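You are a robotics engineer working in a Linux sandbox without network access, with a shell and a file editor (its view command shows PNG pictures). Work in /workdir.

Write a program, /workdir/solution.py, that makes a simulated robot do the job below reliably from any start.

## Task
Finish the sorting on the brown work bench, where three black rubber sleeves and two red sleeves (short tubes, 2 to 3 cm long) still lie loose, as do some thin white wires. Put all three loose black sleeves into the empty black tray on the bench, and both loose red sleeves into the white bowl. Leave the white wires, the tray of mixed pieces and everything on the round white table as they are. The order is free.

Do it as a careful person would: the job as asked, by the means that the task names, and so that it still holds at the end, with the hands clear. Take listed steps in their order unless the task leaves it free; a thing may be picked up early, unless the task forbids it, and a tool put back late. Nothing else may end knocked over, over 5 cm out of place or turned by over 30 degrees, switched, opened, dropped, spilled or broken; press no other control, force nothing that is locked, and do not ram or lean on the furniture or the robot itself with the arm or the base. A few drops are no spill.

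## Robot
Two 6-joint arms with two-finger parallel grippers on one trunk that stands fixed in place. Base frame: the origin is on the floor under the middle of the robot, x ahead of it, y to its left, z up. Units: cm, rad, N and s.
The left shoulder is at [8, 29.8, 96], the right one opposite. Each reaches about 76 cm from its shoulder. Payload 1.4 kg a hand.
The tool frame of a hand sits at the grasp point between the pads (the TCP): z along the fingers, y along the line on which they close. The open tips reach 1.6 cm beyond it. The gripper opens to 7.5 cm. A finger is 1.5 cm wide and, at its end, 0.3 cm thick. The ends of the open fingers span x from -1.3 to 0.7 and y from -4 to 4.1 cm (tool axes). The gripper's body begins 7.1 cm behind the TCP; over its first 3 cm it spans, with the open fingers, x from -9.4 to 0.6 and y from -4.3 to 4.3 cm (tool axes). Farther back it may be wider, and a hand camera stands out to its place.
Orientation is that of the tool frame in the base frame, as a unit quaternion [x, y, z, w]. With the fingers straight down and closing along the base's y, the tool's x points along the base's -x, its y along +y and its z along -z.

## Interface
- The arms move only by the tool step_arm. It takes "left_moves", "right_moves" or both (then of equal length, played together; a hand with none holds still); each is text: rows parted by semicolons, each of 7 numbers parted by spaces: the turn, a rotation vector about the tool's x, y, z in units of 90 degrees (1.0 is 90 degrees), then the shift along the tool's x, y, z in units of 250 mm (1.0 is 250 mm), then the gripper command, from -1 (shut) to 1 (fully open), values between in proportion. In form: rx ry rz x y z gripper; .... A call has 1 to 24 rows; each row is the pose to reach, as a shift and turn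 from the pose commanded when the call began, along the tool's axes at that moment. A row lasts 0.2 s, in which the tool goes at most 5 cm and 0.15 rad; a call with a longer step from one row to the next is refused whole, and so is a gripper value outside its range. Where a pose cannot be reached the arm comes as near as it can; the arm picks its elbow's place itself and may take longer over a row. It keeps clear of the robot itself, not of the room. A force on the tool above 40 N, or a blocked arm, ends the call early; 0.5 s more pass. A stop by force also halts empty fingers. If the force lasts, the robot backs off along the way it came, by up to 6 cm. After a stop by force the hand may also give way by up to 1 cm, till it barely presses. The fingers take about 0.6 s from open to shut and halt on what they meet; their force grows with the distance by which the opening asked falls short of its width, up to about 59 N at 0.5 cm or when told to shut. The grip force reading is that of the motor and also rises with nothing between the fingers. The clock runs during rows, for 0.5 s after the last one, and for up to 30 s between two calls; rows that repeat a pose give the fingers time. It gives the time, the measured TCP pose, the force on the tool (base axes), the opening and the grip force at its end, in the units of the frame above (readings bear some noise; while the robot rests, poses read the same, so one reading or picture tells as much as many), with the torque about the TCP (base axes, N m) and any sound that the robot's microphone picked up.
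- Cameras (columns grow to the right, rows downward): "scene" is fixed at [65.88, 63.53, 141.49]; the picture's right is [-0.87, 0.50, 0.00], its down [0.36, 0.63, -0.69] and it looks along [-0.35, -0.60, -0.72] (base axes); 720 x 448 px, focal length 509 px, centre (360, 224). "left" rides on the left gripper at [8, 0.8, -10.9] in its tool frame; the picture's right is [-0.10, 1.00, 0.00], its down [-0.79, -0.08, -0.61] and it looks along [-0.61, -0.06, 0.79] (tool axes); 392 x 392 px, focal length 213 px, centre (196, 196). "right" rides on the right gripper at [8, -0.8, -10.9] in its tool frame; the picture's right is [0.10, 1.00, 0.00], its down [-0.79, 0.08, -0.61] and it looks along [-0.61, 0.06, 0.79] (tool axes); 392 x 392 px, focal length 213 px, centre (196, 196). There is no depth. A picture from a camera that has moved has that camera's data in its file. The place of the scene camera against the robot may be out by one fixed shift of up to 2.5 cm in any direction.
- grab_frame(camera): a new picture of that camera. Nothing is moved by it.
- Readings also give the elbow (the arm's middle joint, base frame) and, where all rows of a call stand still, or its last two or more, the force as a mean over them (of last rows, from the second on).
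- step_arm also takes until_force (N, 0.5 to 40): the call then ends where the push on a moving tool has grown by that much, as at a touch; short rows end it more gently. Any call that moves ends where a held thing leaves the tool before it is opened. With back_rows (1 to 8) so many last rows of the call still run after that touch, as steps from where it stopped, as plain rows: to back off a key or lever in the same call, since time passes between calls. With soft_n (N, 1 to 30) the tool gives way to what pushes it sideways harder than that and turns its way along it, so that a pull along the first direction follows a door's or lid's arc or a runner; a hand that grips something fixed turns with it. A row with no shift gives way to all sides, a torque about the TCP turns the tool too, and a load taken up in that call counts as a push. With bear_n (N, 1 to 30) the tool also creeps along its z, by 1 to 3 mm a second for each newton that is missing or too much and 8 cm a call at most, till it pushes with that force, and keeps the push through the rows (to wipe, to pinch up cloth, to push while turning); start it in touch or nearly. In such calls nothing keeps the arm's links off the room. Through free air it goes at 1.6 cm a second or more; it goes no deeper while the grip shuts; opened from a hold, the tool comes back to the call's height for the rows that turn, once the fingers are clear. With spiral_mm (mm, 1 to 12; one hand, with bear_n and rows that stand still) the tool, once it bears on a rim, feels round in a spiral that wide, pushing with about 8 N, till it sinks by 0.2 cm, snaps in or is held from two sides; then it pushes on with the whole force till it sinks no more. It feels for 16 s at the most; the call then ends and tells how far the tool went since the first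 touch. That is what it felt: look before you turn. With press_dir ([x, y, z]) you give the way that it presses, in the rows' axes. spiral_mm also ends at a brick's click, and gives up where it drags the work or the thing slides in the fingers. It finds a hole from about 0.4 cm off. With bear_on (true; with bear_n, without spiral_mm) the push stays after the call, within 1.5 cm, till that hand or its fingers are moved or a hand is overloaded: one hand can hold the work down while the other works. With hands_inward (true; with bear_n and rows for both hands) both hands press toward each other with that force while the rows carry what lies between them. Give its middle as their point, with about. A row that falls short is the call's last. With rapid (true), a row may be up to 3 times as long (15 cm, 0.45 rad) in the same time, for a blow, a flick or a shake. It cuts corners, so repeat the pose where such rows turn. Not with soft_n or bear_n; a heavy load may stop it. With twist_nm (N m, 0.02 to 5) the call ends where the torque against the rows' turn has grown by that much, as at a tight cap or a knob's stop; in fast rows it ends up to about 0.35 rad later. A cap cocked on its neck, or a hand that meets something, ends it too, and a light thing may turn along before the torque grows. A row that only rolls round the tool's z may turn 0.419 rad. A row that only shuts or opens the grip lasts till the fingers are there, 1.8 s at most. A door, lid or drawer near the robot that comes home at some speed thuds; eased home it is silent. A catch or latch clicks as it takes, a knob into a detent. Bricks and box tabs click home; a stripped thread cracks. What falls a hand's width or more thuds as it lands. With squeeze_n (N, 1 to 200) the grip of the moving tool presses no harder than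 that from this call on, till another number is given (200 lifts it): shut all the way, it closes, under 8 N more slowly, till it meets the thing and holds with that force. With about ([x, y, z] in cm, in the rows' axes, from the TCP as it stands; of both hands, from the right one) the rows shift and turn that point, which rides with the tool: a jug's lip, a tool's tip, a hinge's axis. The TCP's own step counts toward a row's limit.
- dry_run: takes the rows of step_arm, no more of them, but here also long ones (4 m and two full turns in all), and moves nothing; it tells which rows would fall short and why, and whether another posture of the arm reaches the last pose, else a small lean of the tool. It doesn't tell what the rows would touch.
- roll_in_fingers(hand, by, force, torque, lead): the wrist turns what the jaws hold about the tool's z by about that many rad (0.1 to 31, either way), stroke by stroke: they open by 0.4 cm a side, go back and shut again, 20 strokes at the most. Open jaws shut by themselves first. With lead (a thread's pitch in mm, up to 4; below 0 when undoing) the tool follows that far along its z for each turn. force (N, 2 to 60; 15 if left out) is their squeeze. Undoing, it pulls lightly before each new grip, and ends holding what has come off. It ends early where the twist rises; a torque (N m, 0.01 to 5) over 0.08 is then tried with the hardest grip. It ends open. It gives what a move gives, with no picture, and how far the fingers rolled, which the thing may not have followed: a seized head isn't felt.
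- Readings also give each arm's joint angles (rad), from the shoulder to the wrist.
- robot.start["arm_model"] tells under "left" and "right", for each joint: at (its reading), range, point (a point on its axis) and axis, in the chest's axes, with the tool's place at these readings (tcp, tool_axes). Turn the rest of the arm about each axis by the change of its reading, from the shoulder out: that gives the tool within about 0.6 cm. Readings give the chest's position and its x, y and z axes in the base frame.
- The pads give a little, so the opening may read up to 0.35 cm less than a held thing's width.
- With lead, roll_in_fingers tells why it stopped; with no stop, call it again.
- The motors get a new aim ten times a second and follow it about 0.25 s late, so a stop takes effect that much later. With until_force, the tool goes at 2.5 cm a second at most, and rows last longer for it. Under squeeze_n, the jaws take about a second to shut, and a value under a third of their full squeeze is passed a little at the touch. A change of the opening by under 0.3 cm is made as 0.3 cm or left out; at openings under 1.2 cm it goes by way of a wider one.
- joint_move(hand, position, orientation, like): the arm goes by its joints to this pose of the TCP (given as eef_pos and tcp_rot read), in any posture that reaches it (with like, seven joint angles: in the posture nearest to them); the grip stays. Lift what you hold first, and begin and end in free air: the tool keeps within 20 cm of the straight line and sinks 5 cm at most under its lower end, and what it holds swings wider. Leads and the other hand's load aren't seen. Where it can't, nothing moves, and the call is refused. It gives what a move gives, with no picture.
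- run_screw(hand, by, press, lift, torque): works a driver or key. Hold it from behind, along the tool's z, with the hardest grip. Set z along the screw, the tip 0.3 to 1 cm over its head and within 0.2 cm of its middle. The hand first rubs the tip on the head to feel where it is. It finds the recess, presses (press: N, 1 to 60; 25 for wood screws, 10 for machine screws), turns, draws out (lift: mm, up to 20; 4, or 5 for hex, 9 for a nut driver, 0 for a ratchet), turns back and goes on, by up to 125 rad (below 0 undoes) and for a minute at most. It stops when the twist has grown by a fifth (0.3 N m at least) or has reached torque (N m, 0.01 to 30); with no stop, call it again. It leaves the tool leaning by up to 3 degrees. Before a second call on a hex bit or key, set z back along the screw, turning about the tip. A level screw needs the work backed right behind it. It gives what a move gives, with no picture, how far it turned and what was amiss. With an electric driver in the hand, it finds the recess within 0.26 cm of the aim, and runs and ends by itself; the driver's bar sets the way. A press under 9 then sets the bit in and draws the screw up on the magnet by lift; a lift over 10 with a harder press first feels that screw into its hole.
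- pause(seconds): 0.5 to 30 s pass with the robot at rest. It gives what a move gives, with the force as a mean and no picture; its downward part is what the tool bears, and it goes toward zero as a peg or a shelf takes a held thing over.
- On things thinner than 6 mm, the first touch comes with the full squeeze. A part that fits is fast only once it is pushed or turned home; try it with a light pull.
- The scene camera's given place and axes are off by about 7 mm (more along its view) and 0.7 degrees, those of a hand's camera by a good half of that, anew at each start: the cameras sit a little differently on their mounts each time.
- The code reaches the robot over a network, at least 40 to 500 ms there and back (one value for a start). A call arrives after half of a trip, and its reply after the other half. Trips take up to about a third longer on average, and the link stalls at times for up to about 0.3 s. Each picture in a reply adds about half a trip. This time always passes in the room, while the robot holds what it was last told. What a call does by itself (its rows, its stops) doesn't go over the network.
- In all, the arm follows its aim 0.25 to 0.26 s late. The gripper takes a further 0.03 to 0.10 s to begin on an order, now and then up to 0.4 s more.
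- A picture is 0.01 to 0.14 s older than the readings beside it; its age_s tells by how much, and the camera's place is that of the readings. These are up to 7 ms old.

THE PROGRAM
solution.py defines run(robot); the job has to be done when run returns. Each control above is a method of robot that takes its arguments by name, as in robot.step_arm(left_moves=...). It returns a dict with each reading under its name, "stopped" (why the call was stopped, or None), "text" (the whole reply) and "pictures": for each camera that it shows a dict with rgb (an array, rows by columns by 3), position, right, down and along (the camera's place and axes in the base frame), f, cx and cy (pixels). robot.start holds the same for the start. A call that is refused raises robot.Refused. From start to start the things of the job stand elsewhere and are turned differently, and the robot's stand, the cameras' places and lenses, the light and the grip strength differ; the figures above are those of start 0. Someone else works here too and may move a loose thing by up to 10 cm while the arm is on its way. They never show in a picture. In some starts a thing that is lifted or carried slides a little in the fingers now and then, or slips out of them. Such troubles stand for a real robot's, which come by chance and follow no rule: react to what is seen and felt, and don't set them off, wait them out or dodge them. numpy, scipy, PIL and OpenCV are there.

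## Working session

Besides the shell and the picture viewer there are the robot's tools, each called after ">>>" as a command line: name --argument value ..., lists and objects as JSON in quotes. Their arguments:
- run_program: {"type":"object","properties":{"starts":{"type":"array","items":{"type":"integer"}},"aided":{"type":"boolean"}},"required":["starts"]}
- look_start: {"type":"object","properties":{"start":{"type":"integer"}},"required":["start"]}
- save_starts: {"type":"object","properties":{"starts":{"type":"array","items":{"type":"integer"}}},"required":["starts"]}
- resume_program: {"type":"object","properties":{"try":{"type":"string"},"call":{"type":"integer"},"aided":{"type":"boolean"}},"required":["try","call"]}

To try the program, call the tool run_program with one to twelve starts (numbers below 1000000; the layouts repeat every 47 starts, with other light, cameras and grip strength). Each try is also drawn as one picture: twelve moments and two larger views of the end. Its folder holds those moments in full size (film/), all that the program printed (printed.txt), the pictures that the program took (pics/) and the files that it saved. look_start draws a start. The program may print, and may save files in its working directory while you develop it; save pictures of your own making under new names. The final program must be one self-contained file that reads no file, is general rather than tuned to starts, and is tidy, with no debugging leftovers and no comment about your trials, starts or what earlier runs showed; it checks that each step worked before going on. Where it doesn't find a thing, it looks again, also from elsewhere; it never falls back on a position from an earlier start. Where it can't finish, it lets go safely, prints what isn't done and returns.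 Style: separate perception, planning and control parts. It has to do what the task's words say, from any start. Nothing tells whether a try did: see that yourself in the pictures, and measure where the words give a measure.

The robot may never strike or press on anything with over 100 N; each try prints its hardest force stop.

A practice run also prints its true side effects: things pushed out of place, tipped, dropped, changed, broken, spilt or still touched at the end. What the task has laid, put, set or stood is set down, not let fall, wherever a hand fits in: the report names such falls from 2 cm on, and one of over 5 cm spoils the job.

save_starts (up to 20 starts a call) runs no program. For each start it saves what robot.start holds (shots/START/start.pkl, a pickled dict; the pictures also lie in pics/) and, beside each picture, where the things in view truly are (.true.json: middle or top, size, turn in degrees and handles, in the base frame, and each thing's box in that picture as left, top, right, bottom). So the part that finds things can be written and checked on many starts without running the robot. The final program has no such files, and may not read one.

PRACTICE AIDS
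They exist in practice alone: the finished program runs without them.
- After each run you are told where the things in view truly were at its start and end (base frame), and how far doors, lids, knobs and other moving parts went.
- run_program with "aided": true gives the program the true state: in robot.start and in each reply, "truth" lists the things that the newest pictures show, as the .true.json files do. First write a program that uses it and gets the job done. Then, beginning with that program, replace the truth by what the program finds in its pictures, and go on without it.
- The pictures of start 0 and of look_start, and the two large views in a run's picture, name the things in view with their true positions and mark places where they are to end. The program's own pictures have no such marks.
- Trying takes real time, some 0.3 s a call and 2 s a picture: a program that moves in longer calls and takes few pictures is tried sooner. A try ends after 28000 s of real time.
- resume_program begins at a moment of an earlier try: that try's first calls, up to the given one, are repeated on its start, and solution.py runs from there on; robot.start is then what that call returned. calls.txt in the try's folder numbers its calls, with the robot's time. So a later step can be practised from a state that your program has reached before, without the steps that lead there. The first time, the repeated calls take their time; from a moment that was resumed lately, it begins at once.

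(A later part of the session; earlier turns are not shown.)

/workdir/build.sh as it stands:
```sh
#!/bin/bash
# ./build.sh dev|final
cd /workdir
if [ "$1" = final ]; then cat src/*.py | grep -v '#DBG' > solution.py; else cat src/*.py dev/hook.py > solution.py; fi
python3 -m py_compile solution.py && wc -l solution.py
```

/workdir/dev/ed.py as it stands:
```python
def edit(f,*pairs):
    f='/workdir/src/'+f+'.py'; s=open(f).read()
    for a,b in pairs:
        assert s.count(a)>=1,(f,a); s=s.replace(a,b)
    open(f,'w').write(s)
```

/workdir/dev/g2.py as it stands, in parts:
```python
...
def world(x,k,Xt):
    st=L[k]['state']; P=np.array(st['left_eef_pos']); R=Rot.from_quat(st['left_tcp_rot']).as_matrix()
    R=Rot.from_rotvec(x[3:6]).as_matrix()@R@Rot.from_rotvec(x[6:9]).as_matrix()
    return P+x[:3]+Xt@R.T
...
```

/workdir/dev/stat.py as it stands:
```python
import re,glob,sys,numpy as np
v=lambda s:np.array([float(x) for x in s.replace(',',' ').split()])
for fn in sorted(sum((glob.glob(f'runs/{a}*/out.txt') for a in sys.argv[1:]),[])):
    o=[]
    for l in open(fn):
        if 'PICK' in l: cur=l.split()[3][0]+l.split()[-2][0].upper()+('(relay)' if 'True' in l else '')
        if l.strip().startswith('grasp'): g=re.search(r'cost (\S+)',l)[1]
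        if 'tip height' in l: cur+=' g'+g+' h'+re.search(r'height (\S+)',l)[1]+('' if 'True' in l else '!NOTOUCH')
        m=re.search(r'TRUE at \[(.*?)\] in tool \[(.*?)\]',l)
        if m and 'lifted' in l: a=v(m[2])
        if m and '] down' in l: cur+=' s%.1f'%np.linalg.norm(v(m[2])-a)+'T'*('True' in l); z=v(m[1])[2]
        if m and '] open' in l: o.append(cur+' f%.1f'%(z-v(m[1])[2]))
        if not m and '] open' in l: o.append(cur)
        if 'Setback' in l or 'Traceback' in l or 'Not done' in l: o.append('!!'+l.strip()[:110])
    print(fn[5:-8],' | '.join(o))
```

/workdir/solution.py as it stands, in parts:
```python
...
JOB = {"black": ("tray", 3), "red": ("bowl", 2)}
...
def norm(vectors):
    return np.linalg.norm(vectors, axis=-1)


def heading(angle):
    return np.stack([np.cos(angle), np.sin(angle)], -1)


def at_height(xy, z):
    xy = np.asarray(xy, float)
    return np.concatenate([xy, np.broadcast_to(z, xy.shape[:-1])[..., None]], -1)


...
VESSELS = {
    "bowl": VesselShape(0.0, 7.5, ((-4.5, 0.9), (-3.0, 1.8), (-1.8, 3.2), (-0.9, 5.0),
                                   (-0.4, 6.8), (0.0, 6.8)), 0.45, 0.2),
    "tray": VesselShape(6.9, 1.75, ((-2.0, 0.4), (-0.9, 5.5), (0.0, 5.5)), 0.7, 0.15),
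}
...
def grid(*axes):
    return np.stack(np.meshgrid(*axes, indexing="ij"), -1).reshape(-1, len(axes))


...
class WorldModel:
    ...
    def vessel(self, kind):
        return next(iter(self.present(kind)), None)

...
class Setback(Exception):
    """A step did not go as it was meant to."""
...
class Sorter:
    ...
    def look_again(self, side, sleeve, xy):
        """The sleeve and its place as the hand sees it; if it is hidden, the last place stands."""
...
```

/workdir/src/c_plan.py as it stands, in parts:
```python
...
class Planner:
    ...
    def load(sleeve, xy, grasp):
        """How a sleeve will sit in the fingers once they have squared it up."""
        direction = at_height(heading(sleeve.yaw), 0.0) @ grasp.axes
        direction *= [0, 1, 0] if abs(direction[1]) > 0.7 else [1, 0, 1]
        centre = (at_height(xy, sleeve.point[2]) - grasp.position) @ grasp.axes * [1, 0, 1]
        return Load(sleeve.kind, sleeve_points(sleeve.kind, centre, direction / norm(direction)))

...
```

```bash
cd /workdir; python3 dev/stat.py 019; grep -h "CROWD\|ROOM\| rim \|drawn\|Setback" runs/019_*/out.txt | cut -c1-170
```

```text
019_start21 !!Setback: the bowl did not follow the hand | !!Setback: the tray did not follow the hand | bR g0.1 h0.23 s0.4 f0.2 | bR g0.1 h0.17 s0.5 f0.7 | rL g0.1 h0.19 s0.2 f0.4 | !!Setback: the tray did not follow the hand | bL g1.5 h0.06 s0.2 f0.7 | rL g0.1 h-0.01 s0.4 f0.6 | !!Not done: 1 black sleeve(s) not set down in the tray, 1 of them seen loose on the bench.
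019_start26 !!Setback: the bowl did not follow the hand | bR g0.1 h0.37 s0.7 f0.2 | bR g0.1 h-0.04 s0.5 f0.2 | rR g0.1 h0.29 s0.5 f0.6 | bR g0.7 h0.12 s0.3 f0.5 | !!Setback: the fingers shut on nothing | !!Setback: the bowl did not follow the hand | rL g2.0 h0.24 s0.4 f0.5
019_start62 !!Setback: the bowl is not where it was | !!Setback: the tray did not follow the hand | bR g0.1 h0.35 s0.4 f0.5 | bR g0.1 h0.15 s0.4 f0.5 | bR g1.0 h0.18 s0.5 f0.4 | rL g0.2 h0.31 s0.4 f2.2 | rL g0.1 h0.07 s0.3 f3.1
019_start63 !!Setback: the bowl did not follow the hand | !!Setback: the tray did not follow the hand | bR g0.0 h0.27 s0.7 f0.7 | rR g0.2 h0.24 s0.3 f0.6 | bR g2.3 h0.17 s0.7 f0.2 | rL g0.2 h0.08 s0.4 f0.2 | bR g0.4 h-0.15 s0.5 f0.2
CROWD bowl [-6.2  -2.26  0.  ]
[33 t71] ROOM bowl [62.99 28.54] [-6.2  -2.26  0.  ] left [56.09 26.18 78.68] [ 0.19  0.07 -0.98] cost 0.2
   [46 t94] onto rim [ 0.05 -0.06 -0.26] TRUE at [48.5, 25.4, 72.4] in tool [ 2.05 -8.5   4.31]
   [48 t99] rim 0.41 16.7 ERR [0.02 0.13] yaw -34
   [56 t110] drawn ERR [-1.28 -0.23] yaw -34
Setback: the bowl did not follow the hand
CROWD tray [-11.62   2.05   0.  ]
[66 t121] ROOM tray [69.84 -5.03] [-11.62   2.05   0.  ] right [60.25 -5.57 77.22] [ 0.18  0.39 -0.9 ] cost 1.3
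   [76 t141] onto rim [-0.3  -0.14  0.02] TRUE at [51.5, 3.9, 72.6] in tool [-6.69  9.94  6.46]
   [78 t146] rim 0.25 16.2 ERR [ 1.28 -5.07] yaw -29
   [86 t156] drawn ERR [ 0.66 -4.72] yaw -29
Setback: the tray did not follow the hand
CROWDED [('spare tray', [57.6, 1.6, 74.7], 85.0), ('cereal bowl', [58.0, 26.5, 75.4], 31.0)]
[207 t351] ROOM tray [57.51  1.74] [ 3.55 -0.63  0.  ] left [49.49  3.22 77.39] [ 0.15 -0.02 -0.99] cost 0.1
   [217 t372] onto rim [ 0.02 -0.07 -0.21] TRUE at [48.1, 4.2, 72.6] in tool [ 0.9  -2.26  4.26]
   [219 t377] rim 0.25 26.9 ERR [0.37 0.62] yaw 3
   [227 t388] drawn ERR [0.71 0.8 ] yaw 4
Setback: the tray did not follow the hand
[273 t458] ROOM bowl [57.92 26.67] [3.55 0.63 0.  ] left [50.68 25.81 78.68] [ 0.2   0.03 -0.98] cost 0.1
   [283 t478] onto rim [ 0.09  0.02 -0.28] TRUE at [48.5, 25.4, 72.4] in tool [-0.06 -3.51  5.38]
   [285 t483] rim 0.57 17.0 ERR [0.14 0.27] yaw -37
   [293 t493] drawn ERR [0.88 0.49] yaw -37
CROWD bowl [-4.92  0.87  0.  ]
[35 t85] ROOM bowl [57.24 11.79] [-4.92  0.87  0.  ] left [50.09 13.16 78.68] [ 0.2  -0.03 -0.98] cost 0.2
   [46 t106] onto rim [ 0.  -0.  -0.2] TRUE at [43.3, 13.6, 72.4] in tool [-0.65 -7.84  4.61]
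   [48 t111] rim 0.49 15.2 ERR [0.03 0.06] yaw -63
   [56 t123] drawn ERR [-0.9   0.43] yaw -61
Setback: the bowl did not follow the hand
CROWD tray [-2.2  0.   0. ]
[65 t134] ROOM tray [ 64.17 -23.77] [-2.2  0.   0. ] right [ 56.03 -24.07  77.39] [ 0.15  0.   -0.99] cost 0.2
   [77 t157] onto rim [-0.06  0.   -0.18] TRUE at [46.8, -27.4, 72.6] in tool [3.15 9.85 3.07]
   [79 t162] rim 0.28 15.7 ERR [0.39 0.47] yaw 5
   [87 t174] drawn ERR [-0.61  0.47] yaw 5
CROWDED [('spare tray', [62.5, -24.2, 74.7], 91.0), ('cereal bowl', [53.2, 12.2, 75.4], -122.0)]
Setback: the fingers shut on nothing
[297 t545] ROOM bowl [53.34 12.22] [ 3.55 -0.63  0.  ] left [46.25 13.91 78.68] [ 0.19 -0.04 -0.98] cost 0.2
   [310 t574] onto rim [ 0.04 -0.02 -0.3 ] TRUE at [43.4, 13.6, 72.4] in tool [-0.82 -3.93  5.29]
   [312 t579] rim 1.01 15.0 ERR [0.23 0.12] yaw -66
   [320 t590] drawn ERR [ 1.77 -0.01] yaw -66
Setback: the bowl did not follow the hand
CROWD bowl [-6.5  -1.15  0.  ]
[34 t77] ROOM bowl [61.22  3.66] [-6.5  -1.15  0.  ] left [54.02  2.71 78.59] [ 0.24 -0.23 -0.94] cost 0.5
Setback: the bowl is not where it was
CROWD tray [-6.41  3.7   0.  ]
[47 t99] ROOM tray [ 65.96 -20.55] [-6.41  3.7   0.  ] right [ 57.57 -17.15  77.3 ] [ 0.26  0.17 -0.95] cost 0.6
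   [61 t124] onto rim [ 0.01  0.09 -0.34] TRUE at [49.2, -10.9, 72.6] in tool [-0.37 10.9   2.88]
   [63 t130] rim 0.27 11.5 ERR [-0.8  -4.06] yaw -20
   [71 t141] drawn ERR [-2.01 -4.06] yaw -21
Setback: the tray did not follow the hand
CROWDED [('spare tray', [61.6, -12.8, 74.7], 151.0), ('cereal bowl', [70.2, 3.9, 75.4], -139.0)]
CROWD bowl [-8.83 -5.1   0.  ]
[31 t66] ROOM bowl [62.55  7.5 ] [-8.83 -5.1   0.  ] left [55.75  4.92 78.59] [ 0.29 -0.17 -0.94] cost 0.8
   [44 t88] onto rim [-0.05 -0.02 -0.55] TRUE at [44.8, 0.2, 72.6] in tool [  1.12 -12.72   2.73]
   [46 t92] rim 1.04 13.3 ERR [ 0.13 -0.11] yaw -8
   [54 t102] drawn ERR [-1.1  -1.01] yaw -9
Setback: the bowl did not follow the hand
CROWD tray [-2.17 -0.38  0.  ]
[64 t112] ROOM tray [ 72.1  -16.74] [-2.17 -0.38  0.  ] right [ 63.93 -21.69  77.4 ] [ 0.19 -0.06 -0.98] cost 0.6
   [77 t133] onto rim [ 0.27  0.06 -0.22] TRUE at [59.0, -21.0, 72.6] in tool [-3.32  5.13  3.31]
   [79 t138] rim 0.27 13.8 ERR [ 3.48 -2.95] yaw -27
   [87 t149] drawn ERR [ 2.71 -3.14] yaw -27
Setback: the tray did not follow the hand
CROWDED [('spare tray', [67.3, -13.9, 74.7], 26.0), ('cereal bowl', [54.8, 3.4, 75.4], 15.0)]
[248 t394] ROOM tray [ 67.24 -14.09] [3.12 1.8  0.  ] right [ 60.22 -18.22  77.4 ] [ 0.2  -0.05 -0.98] cost 0.4
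   [260 t418] onto rim [ 0.04  0.05 -0.11] TRUE at [59.0, -21.0, 72.6] in tool [1.25 3.23 4.42]
   [262 t423] rim 0.27 13.8 ERR [ 0.61 -0.39] yaw -4
   [270 t433] drawn ERR [ 0.63 -0.09] yaw -4
```

```bash
cd /workdir; python3 - <<'EOF'
import pickle,numpy as np
for run,rng in (('019_start21',range(66,80)),('019_start62',range(56,65)),('019_start63',range(72,81))):
    L=pickle.load(open(f'runs/{run}/log.pkl','rb')); last=None
    for j in rng:
        n,k,r=L[j]; t=[(t['centre'],t['yaw']) for t in r.get('truth',[]) if t['name']=='spare tray']
        if t!=last: print(run,j,k.get('squeeze_n'),t); last=t
EOF
grep -v "feel\|ease" runs/019_start21/out.txt | cut -c1-200 | grep "bl\[\|black" | tail -22;  grep -v "look\|ease" runs/019_start26/out.txt | cut -c1-200 | grep -B22 "shut on nothing"
```

```text
019_start21 66 None [([69.9, -5.1, 74.7], 58.0)]
019_start21 77 6 [([68.6, -0.1, 75.0], 85.0)]
019_start21 79 None [([67.1, 0.1, 75.0], 85.0)]
019_start62 56 None [([65.9, -20.4, 74.7], 129.0)]
019_start62 62 6 [([66.8, -16.4, 74.8], 151.0)]
019_start62 63 16 [([66.8, -16.5, 75.0], 150.0)]
019_start62 64 None [([66.5, -16.2, 75.2], 150.0)]
019_start63 72 None [([72.1, -16.6, 74.7], -1.0)]
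019_start63 78 6 [([68.7, -13.7, 75.1], 26.0)]
019_start63 80 None [([68.7, -13.7, 75.1], 25.0)]
  [103 t182] look right bl[ 37.8 -14. ] bl[ 48.3 -14.6]
  [105 t184] look scene wi[ 57.9 -18.4] re[38.7 22.1] bl[ 48.3 -14.5] bl[ 37.7 -13.9] tr[57.6  1.7] bo[57.9 26.6]
    option move left black [ 37.9  -13.98] 3.2
    option move right black [ 37.9  -13.98] 1.4
[132 t226] PICK black [ 37.9  -13.98] right False
  [136 t237] look right bl[ 38.1 -14. ] bl[48.1  4. ]*
  [138 t239] look scene re[38.7 22.1] bl[ 38.2 -14. ] wi[ 47.9 -20.2] wi[ 58.  -18.3] tr[57.4  1.7] bo[58.  26.6]
  [141 t244] look right bl[48.   3.9]* bl[ 38. -14.]
  [158 t270] look right tr[57.1  1.7] bl[48.1  4.3]
  [210 t362] look left tr[57.2  1.5] bl[34.8  3.8]*
  [229 t389] look left bl[48.3  4.1] tr[60.3  0.2]*
  [234 t395] look left bl[48.3  4.2] tr[60.4  0.4]*
    option move left black [48.23  4.14] 3.2
    option move right black [48.23  4.14] 5.2
[236 t398] PICK black [48.23  4.14] left False
  [239 t408] look left bl[48.2  4. ] tr[60.5  0.3] bl[34.1  2.8]*
  [244 t414] look left bl[48.1  4.1] bl[36.1  3.4]*
  [298 t503] look left re[48.6 25.4] bo[60.6 26.7]* bl[33.1 24.7]*
  [303 t511] look left re[48.5 25.4] bo[60.6 26.8] bl[36.3 25.9]*
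  [357 t614] look right bo[60.5 27.1] wi[85.7 25.2] tr[60.3  0.4] bl[36.6 -6. ]*
  [416 t728] look right wi[85.8 25.4] bo[60.5 27.2] tr[60.3  0.6] bl[36.7 -6.3]*
Not done: 1 black sleeve(s) not set down in the tray, 1 of them seen loose on the bench.
      feel [-0.    0.06  1.17] 0.45 [-2.1, -1.1, 0.5]
      feel [0.2  0.08 1.01] 0.75 [-1.4, -0.1, 2.2]
      feel [0.07 0.02 0.42] 0.57 [6.0, 1.0, 0.4]
      feel [-0.08  0.02 -0.01] 0.49 [3.1, 1.4, 0.9]
   [243 t442] down [-0.08  0.02 -0.02] TRUE at [58.9, -27.6, 73.5] in tool [0.09 0.34 1.13]
   [244 t444] open TRUE at [58.5, -27.3, 73.0] in tool [0.43 0.77 1.52]
    option move left red [43.24 13.74] 6.9
    option make_room left bowl [53.32 12.13] 7.8
    option move right red [43.24 13.74] 7.6
    option make_room right bowl [53.32 12.13] 7.6
[247 t448] PICK red [43.24 13.74] left False
   grasp left [43.24 13.74] cost 3.3 z [ 0.08 -0.64 -0.76] y [-1.   -0.04 -0.07] 2.5 ERR [-0.06  0.14] yaw -1
   grasp left [43.42 13.79] cost 2.7 z [ 0.1  -0.64 -0.76] y [-1.   -0.07 -0.07] 2.5 ERR [0.12 0.19] yaw 1
   grasp left [43.4  13.77] cost 3.9 z [ 0.08 -0.64 -0.76] y [-1.   -0.03 -0.07] 1.8 ERR [0.1  0.17] yaw -1
      feel [-0.09  0.05  1.11] 0.2 [-3.1, 0.7, 2.1]
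      feel [-0.04  0.05  0.8 ] 0.33 [-1.6, 0.6, 4.1]
      feel [0.05 0.02 0.76] 0.64 [-5.1, 1.6, 6.6]
      feel [0.15 0.05 0.7 ] 0.93 [-1.6, 0.9, 7.4]
      feel [0.15 0.05 0.65] 1.23 [-5.5, 1.0, 10.1]
   touch left True tip height 0.81 off [ 0.09 -0.18] r 41
   pinch 0.03 0.5
   [270 t491] grip 0.03 0.1 TRUE at [43.4, 13.6, 72.4] in tool [-1.02  0.13  1.83]
Setback: the fingers shut on nothing
```

```bash
cd /workdir; python3 - <<'EOF'
import sys; sys.path.insert(0,'/workdir/dev')
from ed import edit
edit('c_plan',
('range(-40, 41, 8)','range(-32, 41, 8)'),
('''ELBOW_ROOM, VESSEL_SHIFT, RIM_BITE = 5.0, 3.6, 1.3
''','''ELBOW_ROOM = 5.0
RIM_BITE = 1.3
VESSEL_SHIFT = {"bowl": 4.0, "tray": 3.0}
'''),
('''        shifts = at_height(VESSEL_SHIFT * heading(np.radians(range(0, 360, 10))), 0.0)
''','''        shifts = at_height(VESSEL_SHIFT[vessel.kind] * heading(np.radians(range(0, 360, 10))), 0.0)
'''),
('''        foot = VESSELS[vessel.kind].profile[0][0] + 1
''','''        foot = VESSELS[vessel.kind].profile[0][0]
'''),
('foot + 2)','foot + 3)'),
('''        """Where to take a vessel by its rim so as to draw it along by a shift."""
        shape, rim = VESSELS[vessel.kind], vessel.rim()
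        index, flip, tilt = grid(range(len(rim)), [0, np.pi], np.radians(range(-24, 25, 8))).T
''','''        """Where to take a vessel by its rim to draw it along; a pinched corner would twist it."""
        shape, rim = VESSELS[vessel.kind], vessel.rim()
        sides = np.flatnonzero(norm(rim - vessel.point) < shape.straight + shape.corner + 0.7)
        index, flip, tilt = grid(sides, [0, np.pi], np.radians(range(-24, 25, 8))).T
'''),
('''    def clearing(self''','''    def grasp_after_shift(self, side, sleeve, vessel, shift, posture):
        """The grasp that there would be if a vessel stood elsewhere."""
        place, vessel.xy = vessel.xy, vessel.xy + shift[:2]
        grasp = self.grasp(side, sleeve, sleeve.xy, posture)
        vessel.xy = place
        return grasp

    def clearing(self'''))
edit('e_task',
('RELAY_COST, CLEARING_COST = 4, 4','RELAY_COST, CLEARING_COST = 4, 2'),
('''        self.movable = {name for name, _ in JOB.values()}
''','''        self.movable = set(VESSEL_SHIFT)
'''),
('''                if grip:
                    yield grip.cost + self.CLEARING_COST, (self.make_room, side, vessel, shift)
''','''                grasp = grip and planner.grasp_after_shift(side, sleeve, vessel, shift, posture)
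                if grasp:
                    yield (self.CLEARING_COST + grip.cost + grasp.cost,
                           (self.make_room, side, vessel, shift))
'''),
('''        if not self.confirm_vessel(side, vessel.kind, planned_for + shift[:2]):''',
 '''        if not self.confirm_vessel(side, vessel.kind, planned_for + shift[:2], within=2.0):'''),
('''        if not self.confirm_vessel(side, vessel.kind, planned_for):''',
 '''        if not self.confirm_vessel(side, vessel.kind, planned_for, within=0.7):'''),
('self.confirm_vessel(side, name, self.world.vessel(name).xy)','self.confirm_vessel(side, name, self.world.vessel(name).xy, within=1.5)'),
('def confirm_vessel(self, side, name, xy):','def confirm_vessel(self, side, name, xy, within):'),
('.xy - xy) < 1\n','.xy - xy) < within\n'),
('''        """The sleeve and its place as the hand sees it; if it is hidden, the last place stands."""
''','''        """The sleeve and its place as the hand sees it, or None if it is gone.

        Where it is merely hidden from the hand, its last place stands.
        """
'''),
('''            sleeve.present = False
            raise Setback("the sleeve is not where it was")
        return min(''','''            sleeve.present = False
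            return None
        return min('''),
('''            if not grasp or grasp.cost > expected + self.CLEARING_COST:
                raise Setback("something has come in the way of the grasp")
''','''            if not grasp or grasp.cost > expected + 2 * self.CLEARING_COST:
                raise self.give_up(grasp, "something has come in the way of the grasp")
'''),
('''            sleeve, xy = self.look_again(side, sleeve, xy)
        raise Setback("the hand did not line up with the sleeve")
''','''            sighted = self.look_again(side, sleeve, xy)
            if not sighted:
                raise self.give_up(grasp, "the sleeve is not where it was")
            sleeve, xy = sighted
        raise self.give_up(grasp, "the hand did not line up with the sleeve")
'''),
('''    def close_in(''','''    def give_up(self, grasp, reason):
        """A setback after which another grasp is preferred."""
        if grasp:
            self.planner.tried.append(grasp)
        return Setback(reason)

    def close_in('''))
EOF
./build.sh dev; cat dev/hook_crowd.py >> solution.py; python3 -m py_compile solution.py
```

```text
1641 solution.py
```

>>> run_program --starts '[64,67,69,70,72,74,75,76]' --aided true

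```text
start 64: the program ran to its end; ended at 554 s after 299 calls; force stops 0; side effects: none; picture: runs/020_start64/film.png
truly, at the start (base frame, cm): black sleeve middle [30.8, 1.7, 72.6], turned -180.0 degrees; spare tray middle [68.8, -6.9, 74.7], turned 2.0 degrees; black sleeve middle [42.9, -8.9, 72.6], turned 163.0 degrees; black sleeve middle [37.0, -27.8, 72.6], turned 49.0 degrees; red sleeve middle [40.5, 25.7, 72.4], turned -174.0 degrees; cereal bowl middle [49.9, 13.2, 75.4], turned -83.0 degrees; red sleeve middle [50.5, 26.6, 72.4], turned -34.0 degrees; white wire middle [38.3, 10.5, 72.1], turned 0.0 degrees; white wire middle [42.3, -25.0, 72.1], turned -30.0 degrees; white wire middle [62.2, 21.9, 72.1], turned -17.0 degrees; white wire middle [61.9, 23.5, 72.1], turned -6.0 degrees
truly, at the end (base frame, cm): black sleeve middle [67.2, -4.3, 73.0], turned -179.0 degrees; spare tray middle [68.8, -6.9, 74.7], turned 2.0 degrees; black sleeve middle [72.1, -5.0, 73.0], turned 150.0 degrees; black sleeve middle [68.5, -7.5, 73.0], turned 18.0 degrees; red sleeve middle [49.0, 13.0, 73.2], turned 178.0 degrees; cereal bowl middle [49.8, 12.9, 75.4], turned -81.0 degrees; red sleeve middle [47.4, 13.2, 73.7], turned -8.0 degrees; white wire middle [42.3, -25.0, 72.1], turned -30.0 degrees; white wire middle [38.3, 10.5, 72.1], turned 0.0 degrees; white wire middle [52.3, -23.0, 72.1], turned -90.0 degrees

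start 67: the program ran to its end; ended at 591 s after 301 calls; force stops 0; side effects: cereal bowl was pushed out of place; picture: runs/020_start67/film.png
truly, at the start (base frame, cm): black sleeve middle [54.5, 24.2, 72.6], turned -51.0 degrees; spare tray middle [75.1, -3.3, 74.7], turned -49.0 degrees; black sleeve middle [55.2, 13.0, 72.6], turned -114.0 degrees; black sleeve middle [51.6, -2.5, 72.6], turned 6.0 degrees; red sleeve middle [43.1, 20.9, 72.4], turned 157.0 degrees; cereal bowl middle [68.4, 33.6, 75.4], turned 55.0 degrees; red sleeve middle [53.9, 44.7, 72.4], turned 62.0 degrees
truly, at the end (base frame, cm): black sleeve middle [71.5, -4.5, 73.0], turned -27.0 degrees; spare tray middle [75.1, -3.3, 74.7], turned -49.0 degrees; black sleeve middle [74.0, -5.4, 73.0], turned -145.0 degrees; black sleeve middle [72.7, -1.6, 73.0], turned 43.0 degrees; red sleeve middle [65.0, 27.7, 73.2], turned 129.0 degrees; cereal bowl middle [65.1, 27.7, 75.4], turned 51.0 degrees; white wire middle [53.0, -16.5, 72.1], turned -30.0 degrees

start 69: the program ran to its end; ended at 439 s after 298 calls; force stops 0; side effects: tray empty was pushed out of place; picture: runs/020_start69/film.png
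truly, at the start (base frame, cm): black sleeve middle [45.9, 1.1, 72.6], turned 90.0 degrees; spare tray middle [66.3, -3.2, 74.7], turned -107.0 degrees; black sleeve middle [38.5, 4.4, 72.6], turned 27.0 degrees; black sleeve middle [44.9, -12.2, 72.6], turned -126.0 degrees; red sleeve middle [41.6, 36.2, 72.4], turned -25.0 degrees; cereal bowl middle [67.7, 20.4, 75.4], turned 92.0 degrees; red sleeve middle [42.9, 26.0, 72.4], turned -134.0 degrees; white wire middle [44.0, 16.6, 72.1], turned 0.0 degrees; white wire middle [48.0, -18.9, 72.1], turned -30.0 degrees; white wire middle [58.0, -16.9, 72.1], turned -90.0 degrees
truly, at the end (base frame, cm): black sleeve middle [59.9, 1.5, 73.0], turned 99.0 degrees; spare tray middle [59.0, 0.3, 74.7], turned -88.0 degrees; black sleeve middle [58.0, -1.3, 73.0], turned 34.0 degrees; black sleeve middle [59.3, -2.7, 73.0], turned -108.0 degrees; red sleeve middle [66.8, 20.5, 73.2], turned -8.0 degrees; cereal bowl middle [67.7, 20.4, 75.4], turned 92.0 degrees; red sleeve middle [69.8, 20.3, 73.2], turned 172.0 degrees; white wire middle [44.0, 16.6, 72.1], turned 0.0 degrees; white wire middle [48.0, -18.9, 72.1], turned -30.0 degrees

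start 70: the program ran to its end; ended at 529 s after 297 calls; force stops 0; side effects: none; picture: runs/020_start70/film.png
truly, at the start (base frame, cm): black sleeve middle [50.5, -14.6, 72.6], turned 85.0 degrees; spare tray middle [70.9, -14.7, 74.7], turned -103.0 degrees; black sleeve middle [57.0, -12.1, 72.6], turned 80.0 degrees; black sleeve middle [48.2, -7.5, 72.6], turned -144.0 degrees; red sleeve middle [55.3, 10.4, 72.4], turned 58.0 degrees; cereal bowl middle [72.1, 4.9, 75.4], turned -86.0 degrees; red sleeve middle [53.2, 22.9, 72.4], turned -8.0 degrees; white wire middle [51.2, 5.5, 72.1], turned 0.0 degrees
truly, at the end (base frame, cm): black sleeve middle [68.9, -14.0, 73.0], turned -157.0 degrees; spare tray middle [70.1, -13.9, 74.7], turned -96.0 degrees; black sleeve middle [73.5, -16.9, 73.0], turned 78.0 degrees; red sleeve middle [73.8, 3.7, 73.2], turned 157.0 degrees; cereal bowl middle [72.1, 4.9, 75.4], turned -86.0 degrees; red sleeve middle [72.3, 5.5, 73.2], turned -1.0 degrees; white wire middle [55.2, -30.0, 72.1], turned -30.0 degrees

start 72: the program ran to its end; ended at 550 s after 310 calls; force stops 0; side effects: cereal bowl was pushed out of place; tray empty was pushed out of place; picture: runs/020_start72/film.png
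truly, at the start (base frame, cm): black sleeve middle [40.6, -24.4, 72.6], turned -61.0 degrees; spare tray middle [60.9, -30.9, 74.7], turned -8.0 degrees; black sleeve middle [33.3, -28.8, 72.6], turned 17.0 degrees; black sleeve middle [43.8, -34.5, 72.6], turned 45.0 degrees; red sleeve middle [46.8, 7.3, 72.4], turned 88.0 degrees; cereal bowl middle [64.1, -8.0, 75.4], turned -11.0 degrees; red sleeve middle [51.4, 5.5, 72.4], turned 180.0 degrees; white wire middle [39.0, -13.3, 72.1], turned 0.0 degrees; white wire middle [43.0, -48.8, 72.1], turned -30.0 degrees
truly, at the end (base frame, cm): black sleeve middle [55.9, -20.7, 73.0], turned -68.0 degrees; spare tray middle [55.8, -20.6, 74.7], turned 4.0 degrees; black sleeve middle [52.4, -18.5, 73.0], turned 29.0 degrees; black sleeve middle [52.8, -23.3, 73.0], turned 78.0 degrees; red sleeve middle [57.9, -2.9, 73.2], turned 42.0 degrees; cereal bowl middle [58.2, -2.8, 75.4], turned -12.0 degrees; red sleeve middle [56.9, -1.0, 73.2], turned 154.0 degrees; white wire middle [43.0, -48.8, 72.1], turned -30.0 degrees; white wire middle [39.0, -13.3, 72.1], turned 0.0 degrees

start 74: the program ran to its end; ended at 469 s after 274 calls; force stops 0; side effects: cereal bowl was pushed out of place; picture: runs/020_start74/film.png
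truly, at the start (base frame, cm): black sleeve middle [49.2, -23.1, 72.6], turned 69.0 degrees; spare tray middle [64.6, -32.2, 74.7], turned 4.0 degrees; black sleeve middle [45.5, -14.8, 72.6], turned 158.0 degrees; black sleeve middle [38.0, -33.7, 72.6], turned 69.0 degrees; red sleeve middle [58.8, -0.2, 72.4], turned 26.0 degrees; cereal bowl middle [67.7, -13.2, 75.4], turned 88.0 degrees; red sleeve middle [39.7, 6.1, 72.4], turned 137.0 degrees; white wire middle [44.0, -11.8, 72.1], turned 0.0 degrees; white wire middle [48.0, -47.3, 72.1], turned -30.0 degrees
truly, at the end (base frame, cm): black sleeve middle [68.2, -29.8, 73.0], turned 101.0 degrees; spare tray middle [67.4, -27.2, 74.7], turned 4.0 degrees; black sleeve middle [67.7, -22.9, 73.0], turned 98.0 degrees; black sleeve middle [66.6, -26.4, 73.0], turned 46.0 degrees; red sleeve middle [62.3, -8.3, 73.2], turned -38.0 degrees; cereal bowl middle [63.7, -9.8, 75.4], turned 86.0 degrees; red sleeve middle [63.4, -9.8, 73.2], turned 21.0 degrees; white wire middle [48.0, -47.3, 72.1], turned -30.0 degrees; white wire middle [44.0, -11.8, 72.1], turned 0.0 degrees; white wire middle [58.0, -45.3, 72.1], turned -90.0 degrees

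start 75: the program ran to its end; ended at 559 s after 324 calls; force stops 1, the hardest at 40 N; side effects: tray empty was pushed out of place; picture: runs/020_start75/film.png
truly, at the start (base frame, cm): black sleeve middle [44.3, -5.4, 72.6], turned -37.0 degrees; spare tray middle [67.6, -27.1, 74.7], turned 176.0 degrees; black sleeve middle [43.0, -30.1, 72.6], turned 95.0 degrees; black sleeve middle [53.9, -39.8, 72.6], turned 174.0 degrees; red sleeve middle [44.9, -11.4, 72.4], turned -64.0 degrees; cereal bowl middle [66.9, -2.9, 75.4], turned -66.0 degrees; red sleeve middle [45.4, 9.8, 72.4], turned -2.0 degrees; white wire middle [49.0, -8.8, 72.1], turned 0.0 degrees; white wire middle [53.0, -44.3, 72.1], turned -30.0 degrees
truly, at the end (base frame, cm): black sleeve middle [64.5, -26.5, 73.0], turned -97.0 degrees; spare tray middle [60.9, -27.1, 74.7], turned -168.0 degrees; black sleeve middle [59.0, -24.1, 73.0], turned 86.0 degrees; black sleeve middle [57.9, -28.2, 73.0], turned -179.0 degrees; red sleeve middle [69.0, -2.0, 73.2], turned 24.0 degrees; cereal bowl middle [66.9, -2.9, 75.4], turned -66.0 degrees; red sleeve middle [66.5, -3.0, 73.2], turned 24.0 degrees; white wire middle [53.0, -44.3, 72.1], turned -30.0 degrees; white wire middle [49.0, -8.8, 72.1], turned 0.0 degrees

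start 76: the program ran to its end; ended at 559 s after 283 calls; force stops 0; side effects: none; picture: runs/020_start76/film.png
truly, at the start (base frame, cm): black sleeve middle [43.0, 16.1, 72.6], turned -163.0 degrees; spare tray middle [72.2, 8.2, 74.7], turned 151.0 degrees; black sleeve middle [42.3, 10.9, 72.6], turned 118.0 degrees; black sleeve middle [47.5, -0.3, 72.6], turned 88.0 degrees; red sleeve middle [38.7, 36.4, 72.4], turned 70.0 degrees; cereal bowl middle [58.8, 32.2, 75.4], turned -168.0 degrees; red sleeve middle [54.1, 44.0, 72.4], turned -123.0 degrees; white wire middle [44.0, 25.5, 72.1], turned 0.0 degrees; white wire middle [48.0, -10.0, 72.1], turned -30.0 degrees; white wire middle [58.0, -8.0, 72.1], turned -90.0 degrees
truly, at the end (base frame, cm): black sleeve middle [72.5, 7.1, 73.0], turned 161.0 degrees; spare tray middle [72.2, 8.2, 74.7], turned 151.0 degrees; black sleeve middle [73.5, 10.9, 73.0], turned 138.0 degrees; black sleeve middle [69.7, 6.3, 73.0], turned 159.0 degrees; red sleeve middle [57.2, 34.1, 73.2], turned 47.0 degrees; cereal bowl middle [58.5, 32.9, 75.4], turned -165.0 degrees; red sleeve middle [60.6, 33.3, 73.2], turned -135.0 degrees; white wire middle [48.0, -10.0, 72.1], turned -30.0 degrees
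```

```bash
cd /workdir; python3 dev/stat.py 020; for d in runs/020_*; do echo $d; awk '/CROWDED/{f=1} f' $d/out.txt | grep "ROOM\|] rim \|drawn"| cut -c1-130; done; grep -h "] rim" runs/020_*/out.txt | cut -c14-60 | tr '\n' ';'
```

```text
020_start64 rL g0.4 h0.26 s0.2 f0.2 | bR g0.1 h0.21 s0.5 f1.0 | bR g0.1 h0.26 s0.7 f1.0 | bR g0.0 h-0.01 s0.7 f1.1 | rL g0.2 h0.09 s0.2 f0.5
020_start67 !!Setback: the bowl is not where it was | rL g0.1 h0.09 s0.5 f0.5 | rL g0.1 h-0.34 s0.8 f0.3 | bR g0.2 h0.37 s0.6 f2.0 | bR g1.4 h0.20 s0.7 f2.4 | bL g1.6 h0.13 s0.6 f2.7
020_start69 !!Setback: the tray did not follow the hand | bR g0.1 h0.19 s0.5 f0.4 | bR g0.2 h0.02 s0.2 f0.2 | bR g0.3 h0.08 s0.3 f0.4 | rL g0.1 h-0.02 s0.7 f0.8 | rL g0.1 h-0.01 s0.5 f1.0
020_start70 bR g0.2 h0.30 s0.3 f0.6 | bR g0.1 h0.22 s0.2 f0.7 | bR g0.4 h0.09 s0.3 f0.8 | rL g0.0 h0.22 s0.4 f2.0 | rL g0.0 h0.11 s0.4 f2.8
020_start72 !!Setback: the tray did not follow the hand | bR g0.1 h0.26 s0.2 f0.2 | bR g0.1 h0.07 s0.2 f0.0 | bR g0.1 h0.08 s0.2 f0.3 | rR g0.4 h0.12 s0.4 f0.3 | rR g2.3 h0.04 s0.3 f0.5
020_start74 !!Setback: the tray is not where it was | bR g0.1 h0.19 s0.6 f0.4 | rR g0.6 h0.26 s0.7 f0.5 | bR g0.1 h0.08 s0.6 f0.5 | bR g1.9 h0.14 s0.5 f0.8 | rR g2.3 h0.01 s0.5 f0.4
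020_start75 !!Setback: the tray did not follow the hand | !!Setback: stopped in row 2 (right hand): the force on the tool passed its limit at 40 N (the readings are from  | !!Setback (none): lay aside | bR g0.1 h0.06 s0.7 f0.0 | bR g0.1 h0.10 s0.5 f0.4 | bR g2.2 h0.04 s0.3 f0.4 | rR g0.4 h-0.00 s0.6 f0.6 | bR g0.0 h0.07 s0.5 f0.4 | rR g0.1 h0.11 s0.8 f1.0
020_start76 !!Setback: the bowl did not follow the hand | rL g0.1 h0.40 s0.3 f0.4 | bL g0.1 h0.06 s0.5 f1.1 | bL g0.1 h0.12 s0.6 f1.3 | bL g0.1 h0.06 s0.5 f1.0 | rL g0.5 h-0.16 s0.3 f0.7
runs/020_start64
[211 t399] ROOM bowl [49.93 16.06] [-0. -4.  0.] left [49.86 23.33 78.68] [-0.   -0.2  -0.98] cost 0.2
   [226 t432] rim 0.93 17.0 ERR [-0.18  0.04] yaw -83
   [234 t442] drawn ERR [ 0.12 -0.86] yaw -84
runs/020_start67
[213 t414] ROOM bowl [62.39 27.02] [3.76 1.37 0.  ] left [55.5  24.66 78.68] [ 0.19  0.07 -0.98] cost 0.2
   [227 t450] rim 1.01 25.9 ERR [0.08 0.11] yaw -58
   [235 t461] drawn ERR [1.04 0.68] yaw -57
runs/020_start69
[136 t210] ROOM tray [56.64 -0.99] [3. 0. 0.] right [48.51 -1.66 77.35] [ 0.14  0.14 -0.98] cost 0.1
   [149 t230] rim 0.26 23.9 ERR [ 0.23 -0.78] yaw -4
   [157 t240] drawn ERR [ 0.63 -1.38] yaw -4
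runs/020_start70
[135 t233] ROOM tray [ 67.61 -14.06] [ 2.95 -0.52  0.  ] right [ 59.47 -13.58  77.38] [ 0.17  0.26 -0.95] cost 0.5
   [147 t262] rim 0.26 24.1 ERR [ 0.15 -0.58] yaw -7
   [155 t272] drawn ERR [ 0.5 -0.7] yaw -7
runs/020_start72
runs/020_start74
runs/020_start75
runs/020_start76
rim 1.08 16.9 ERR [ 0.02 -0.01] yaw 80; rim 0.93 17.0 ERR [-0.18  0.04] yaw -83; rim 1.01 25.9 ERR [0.08 0.11] yaw -58;im 0.27 14.0 ERR [ 0.8  -2.54] yaw -17; rim 0.26 23.9 ERR [ 0.23 -0.78] yaw -4;im 0.26 9.4 ERR [ 0.31 -0.34] yaw -4; rim 0.26 24.1 ERR [ 0.15 -0.58] yaw -7;rim 0.39 15.9 ERR [-0.3  -0.07] yaw 4;rim 0.25 17.6 ERR [-1.57 -7.75] yaw -1;im 0.94 15.2 ERR [-0.13 -0.02] yaw 83;rim 0.26 16.5 ERR [ 1.48 -2.36] yaw -17;rim 1.09 15.3 ERR [-0.04  0.05] yaw -13;
```

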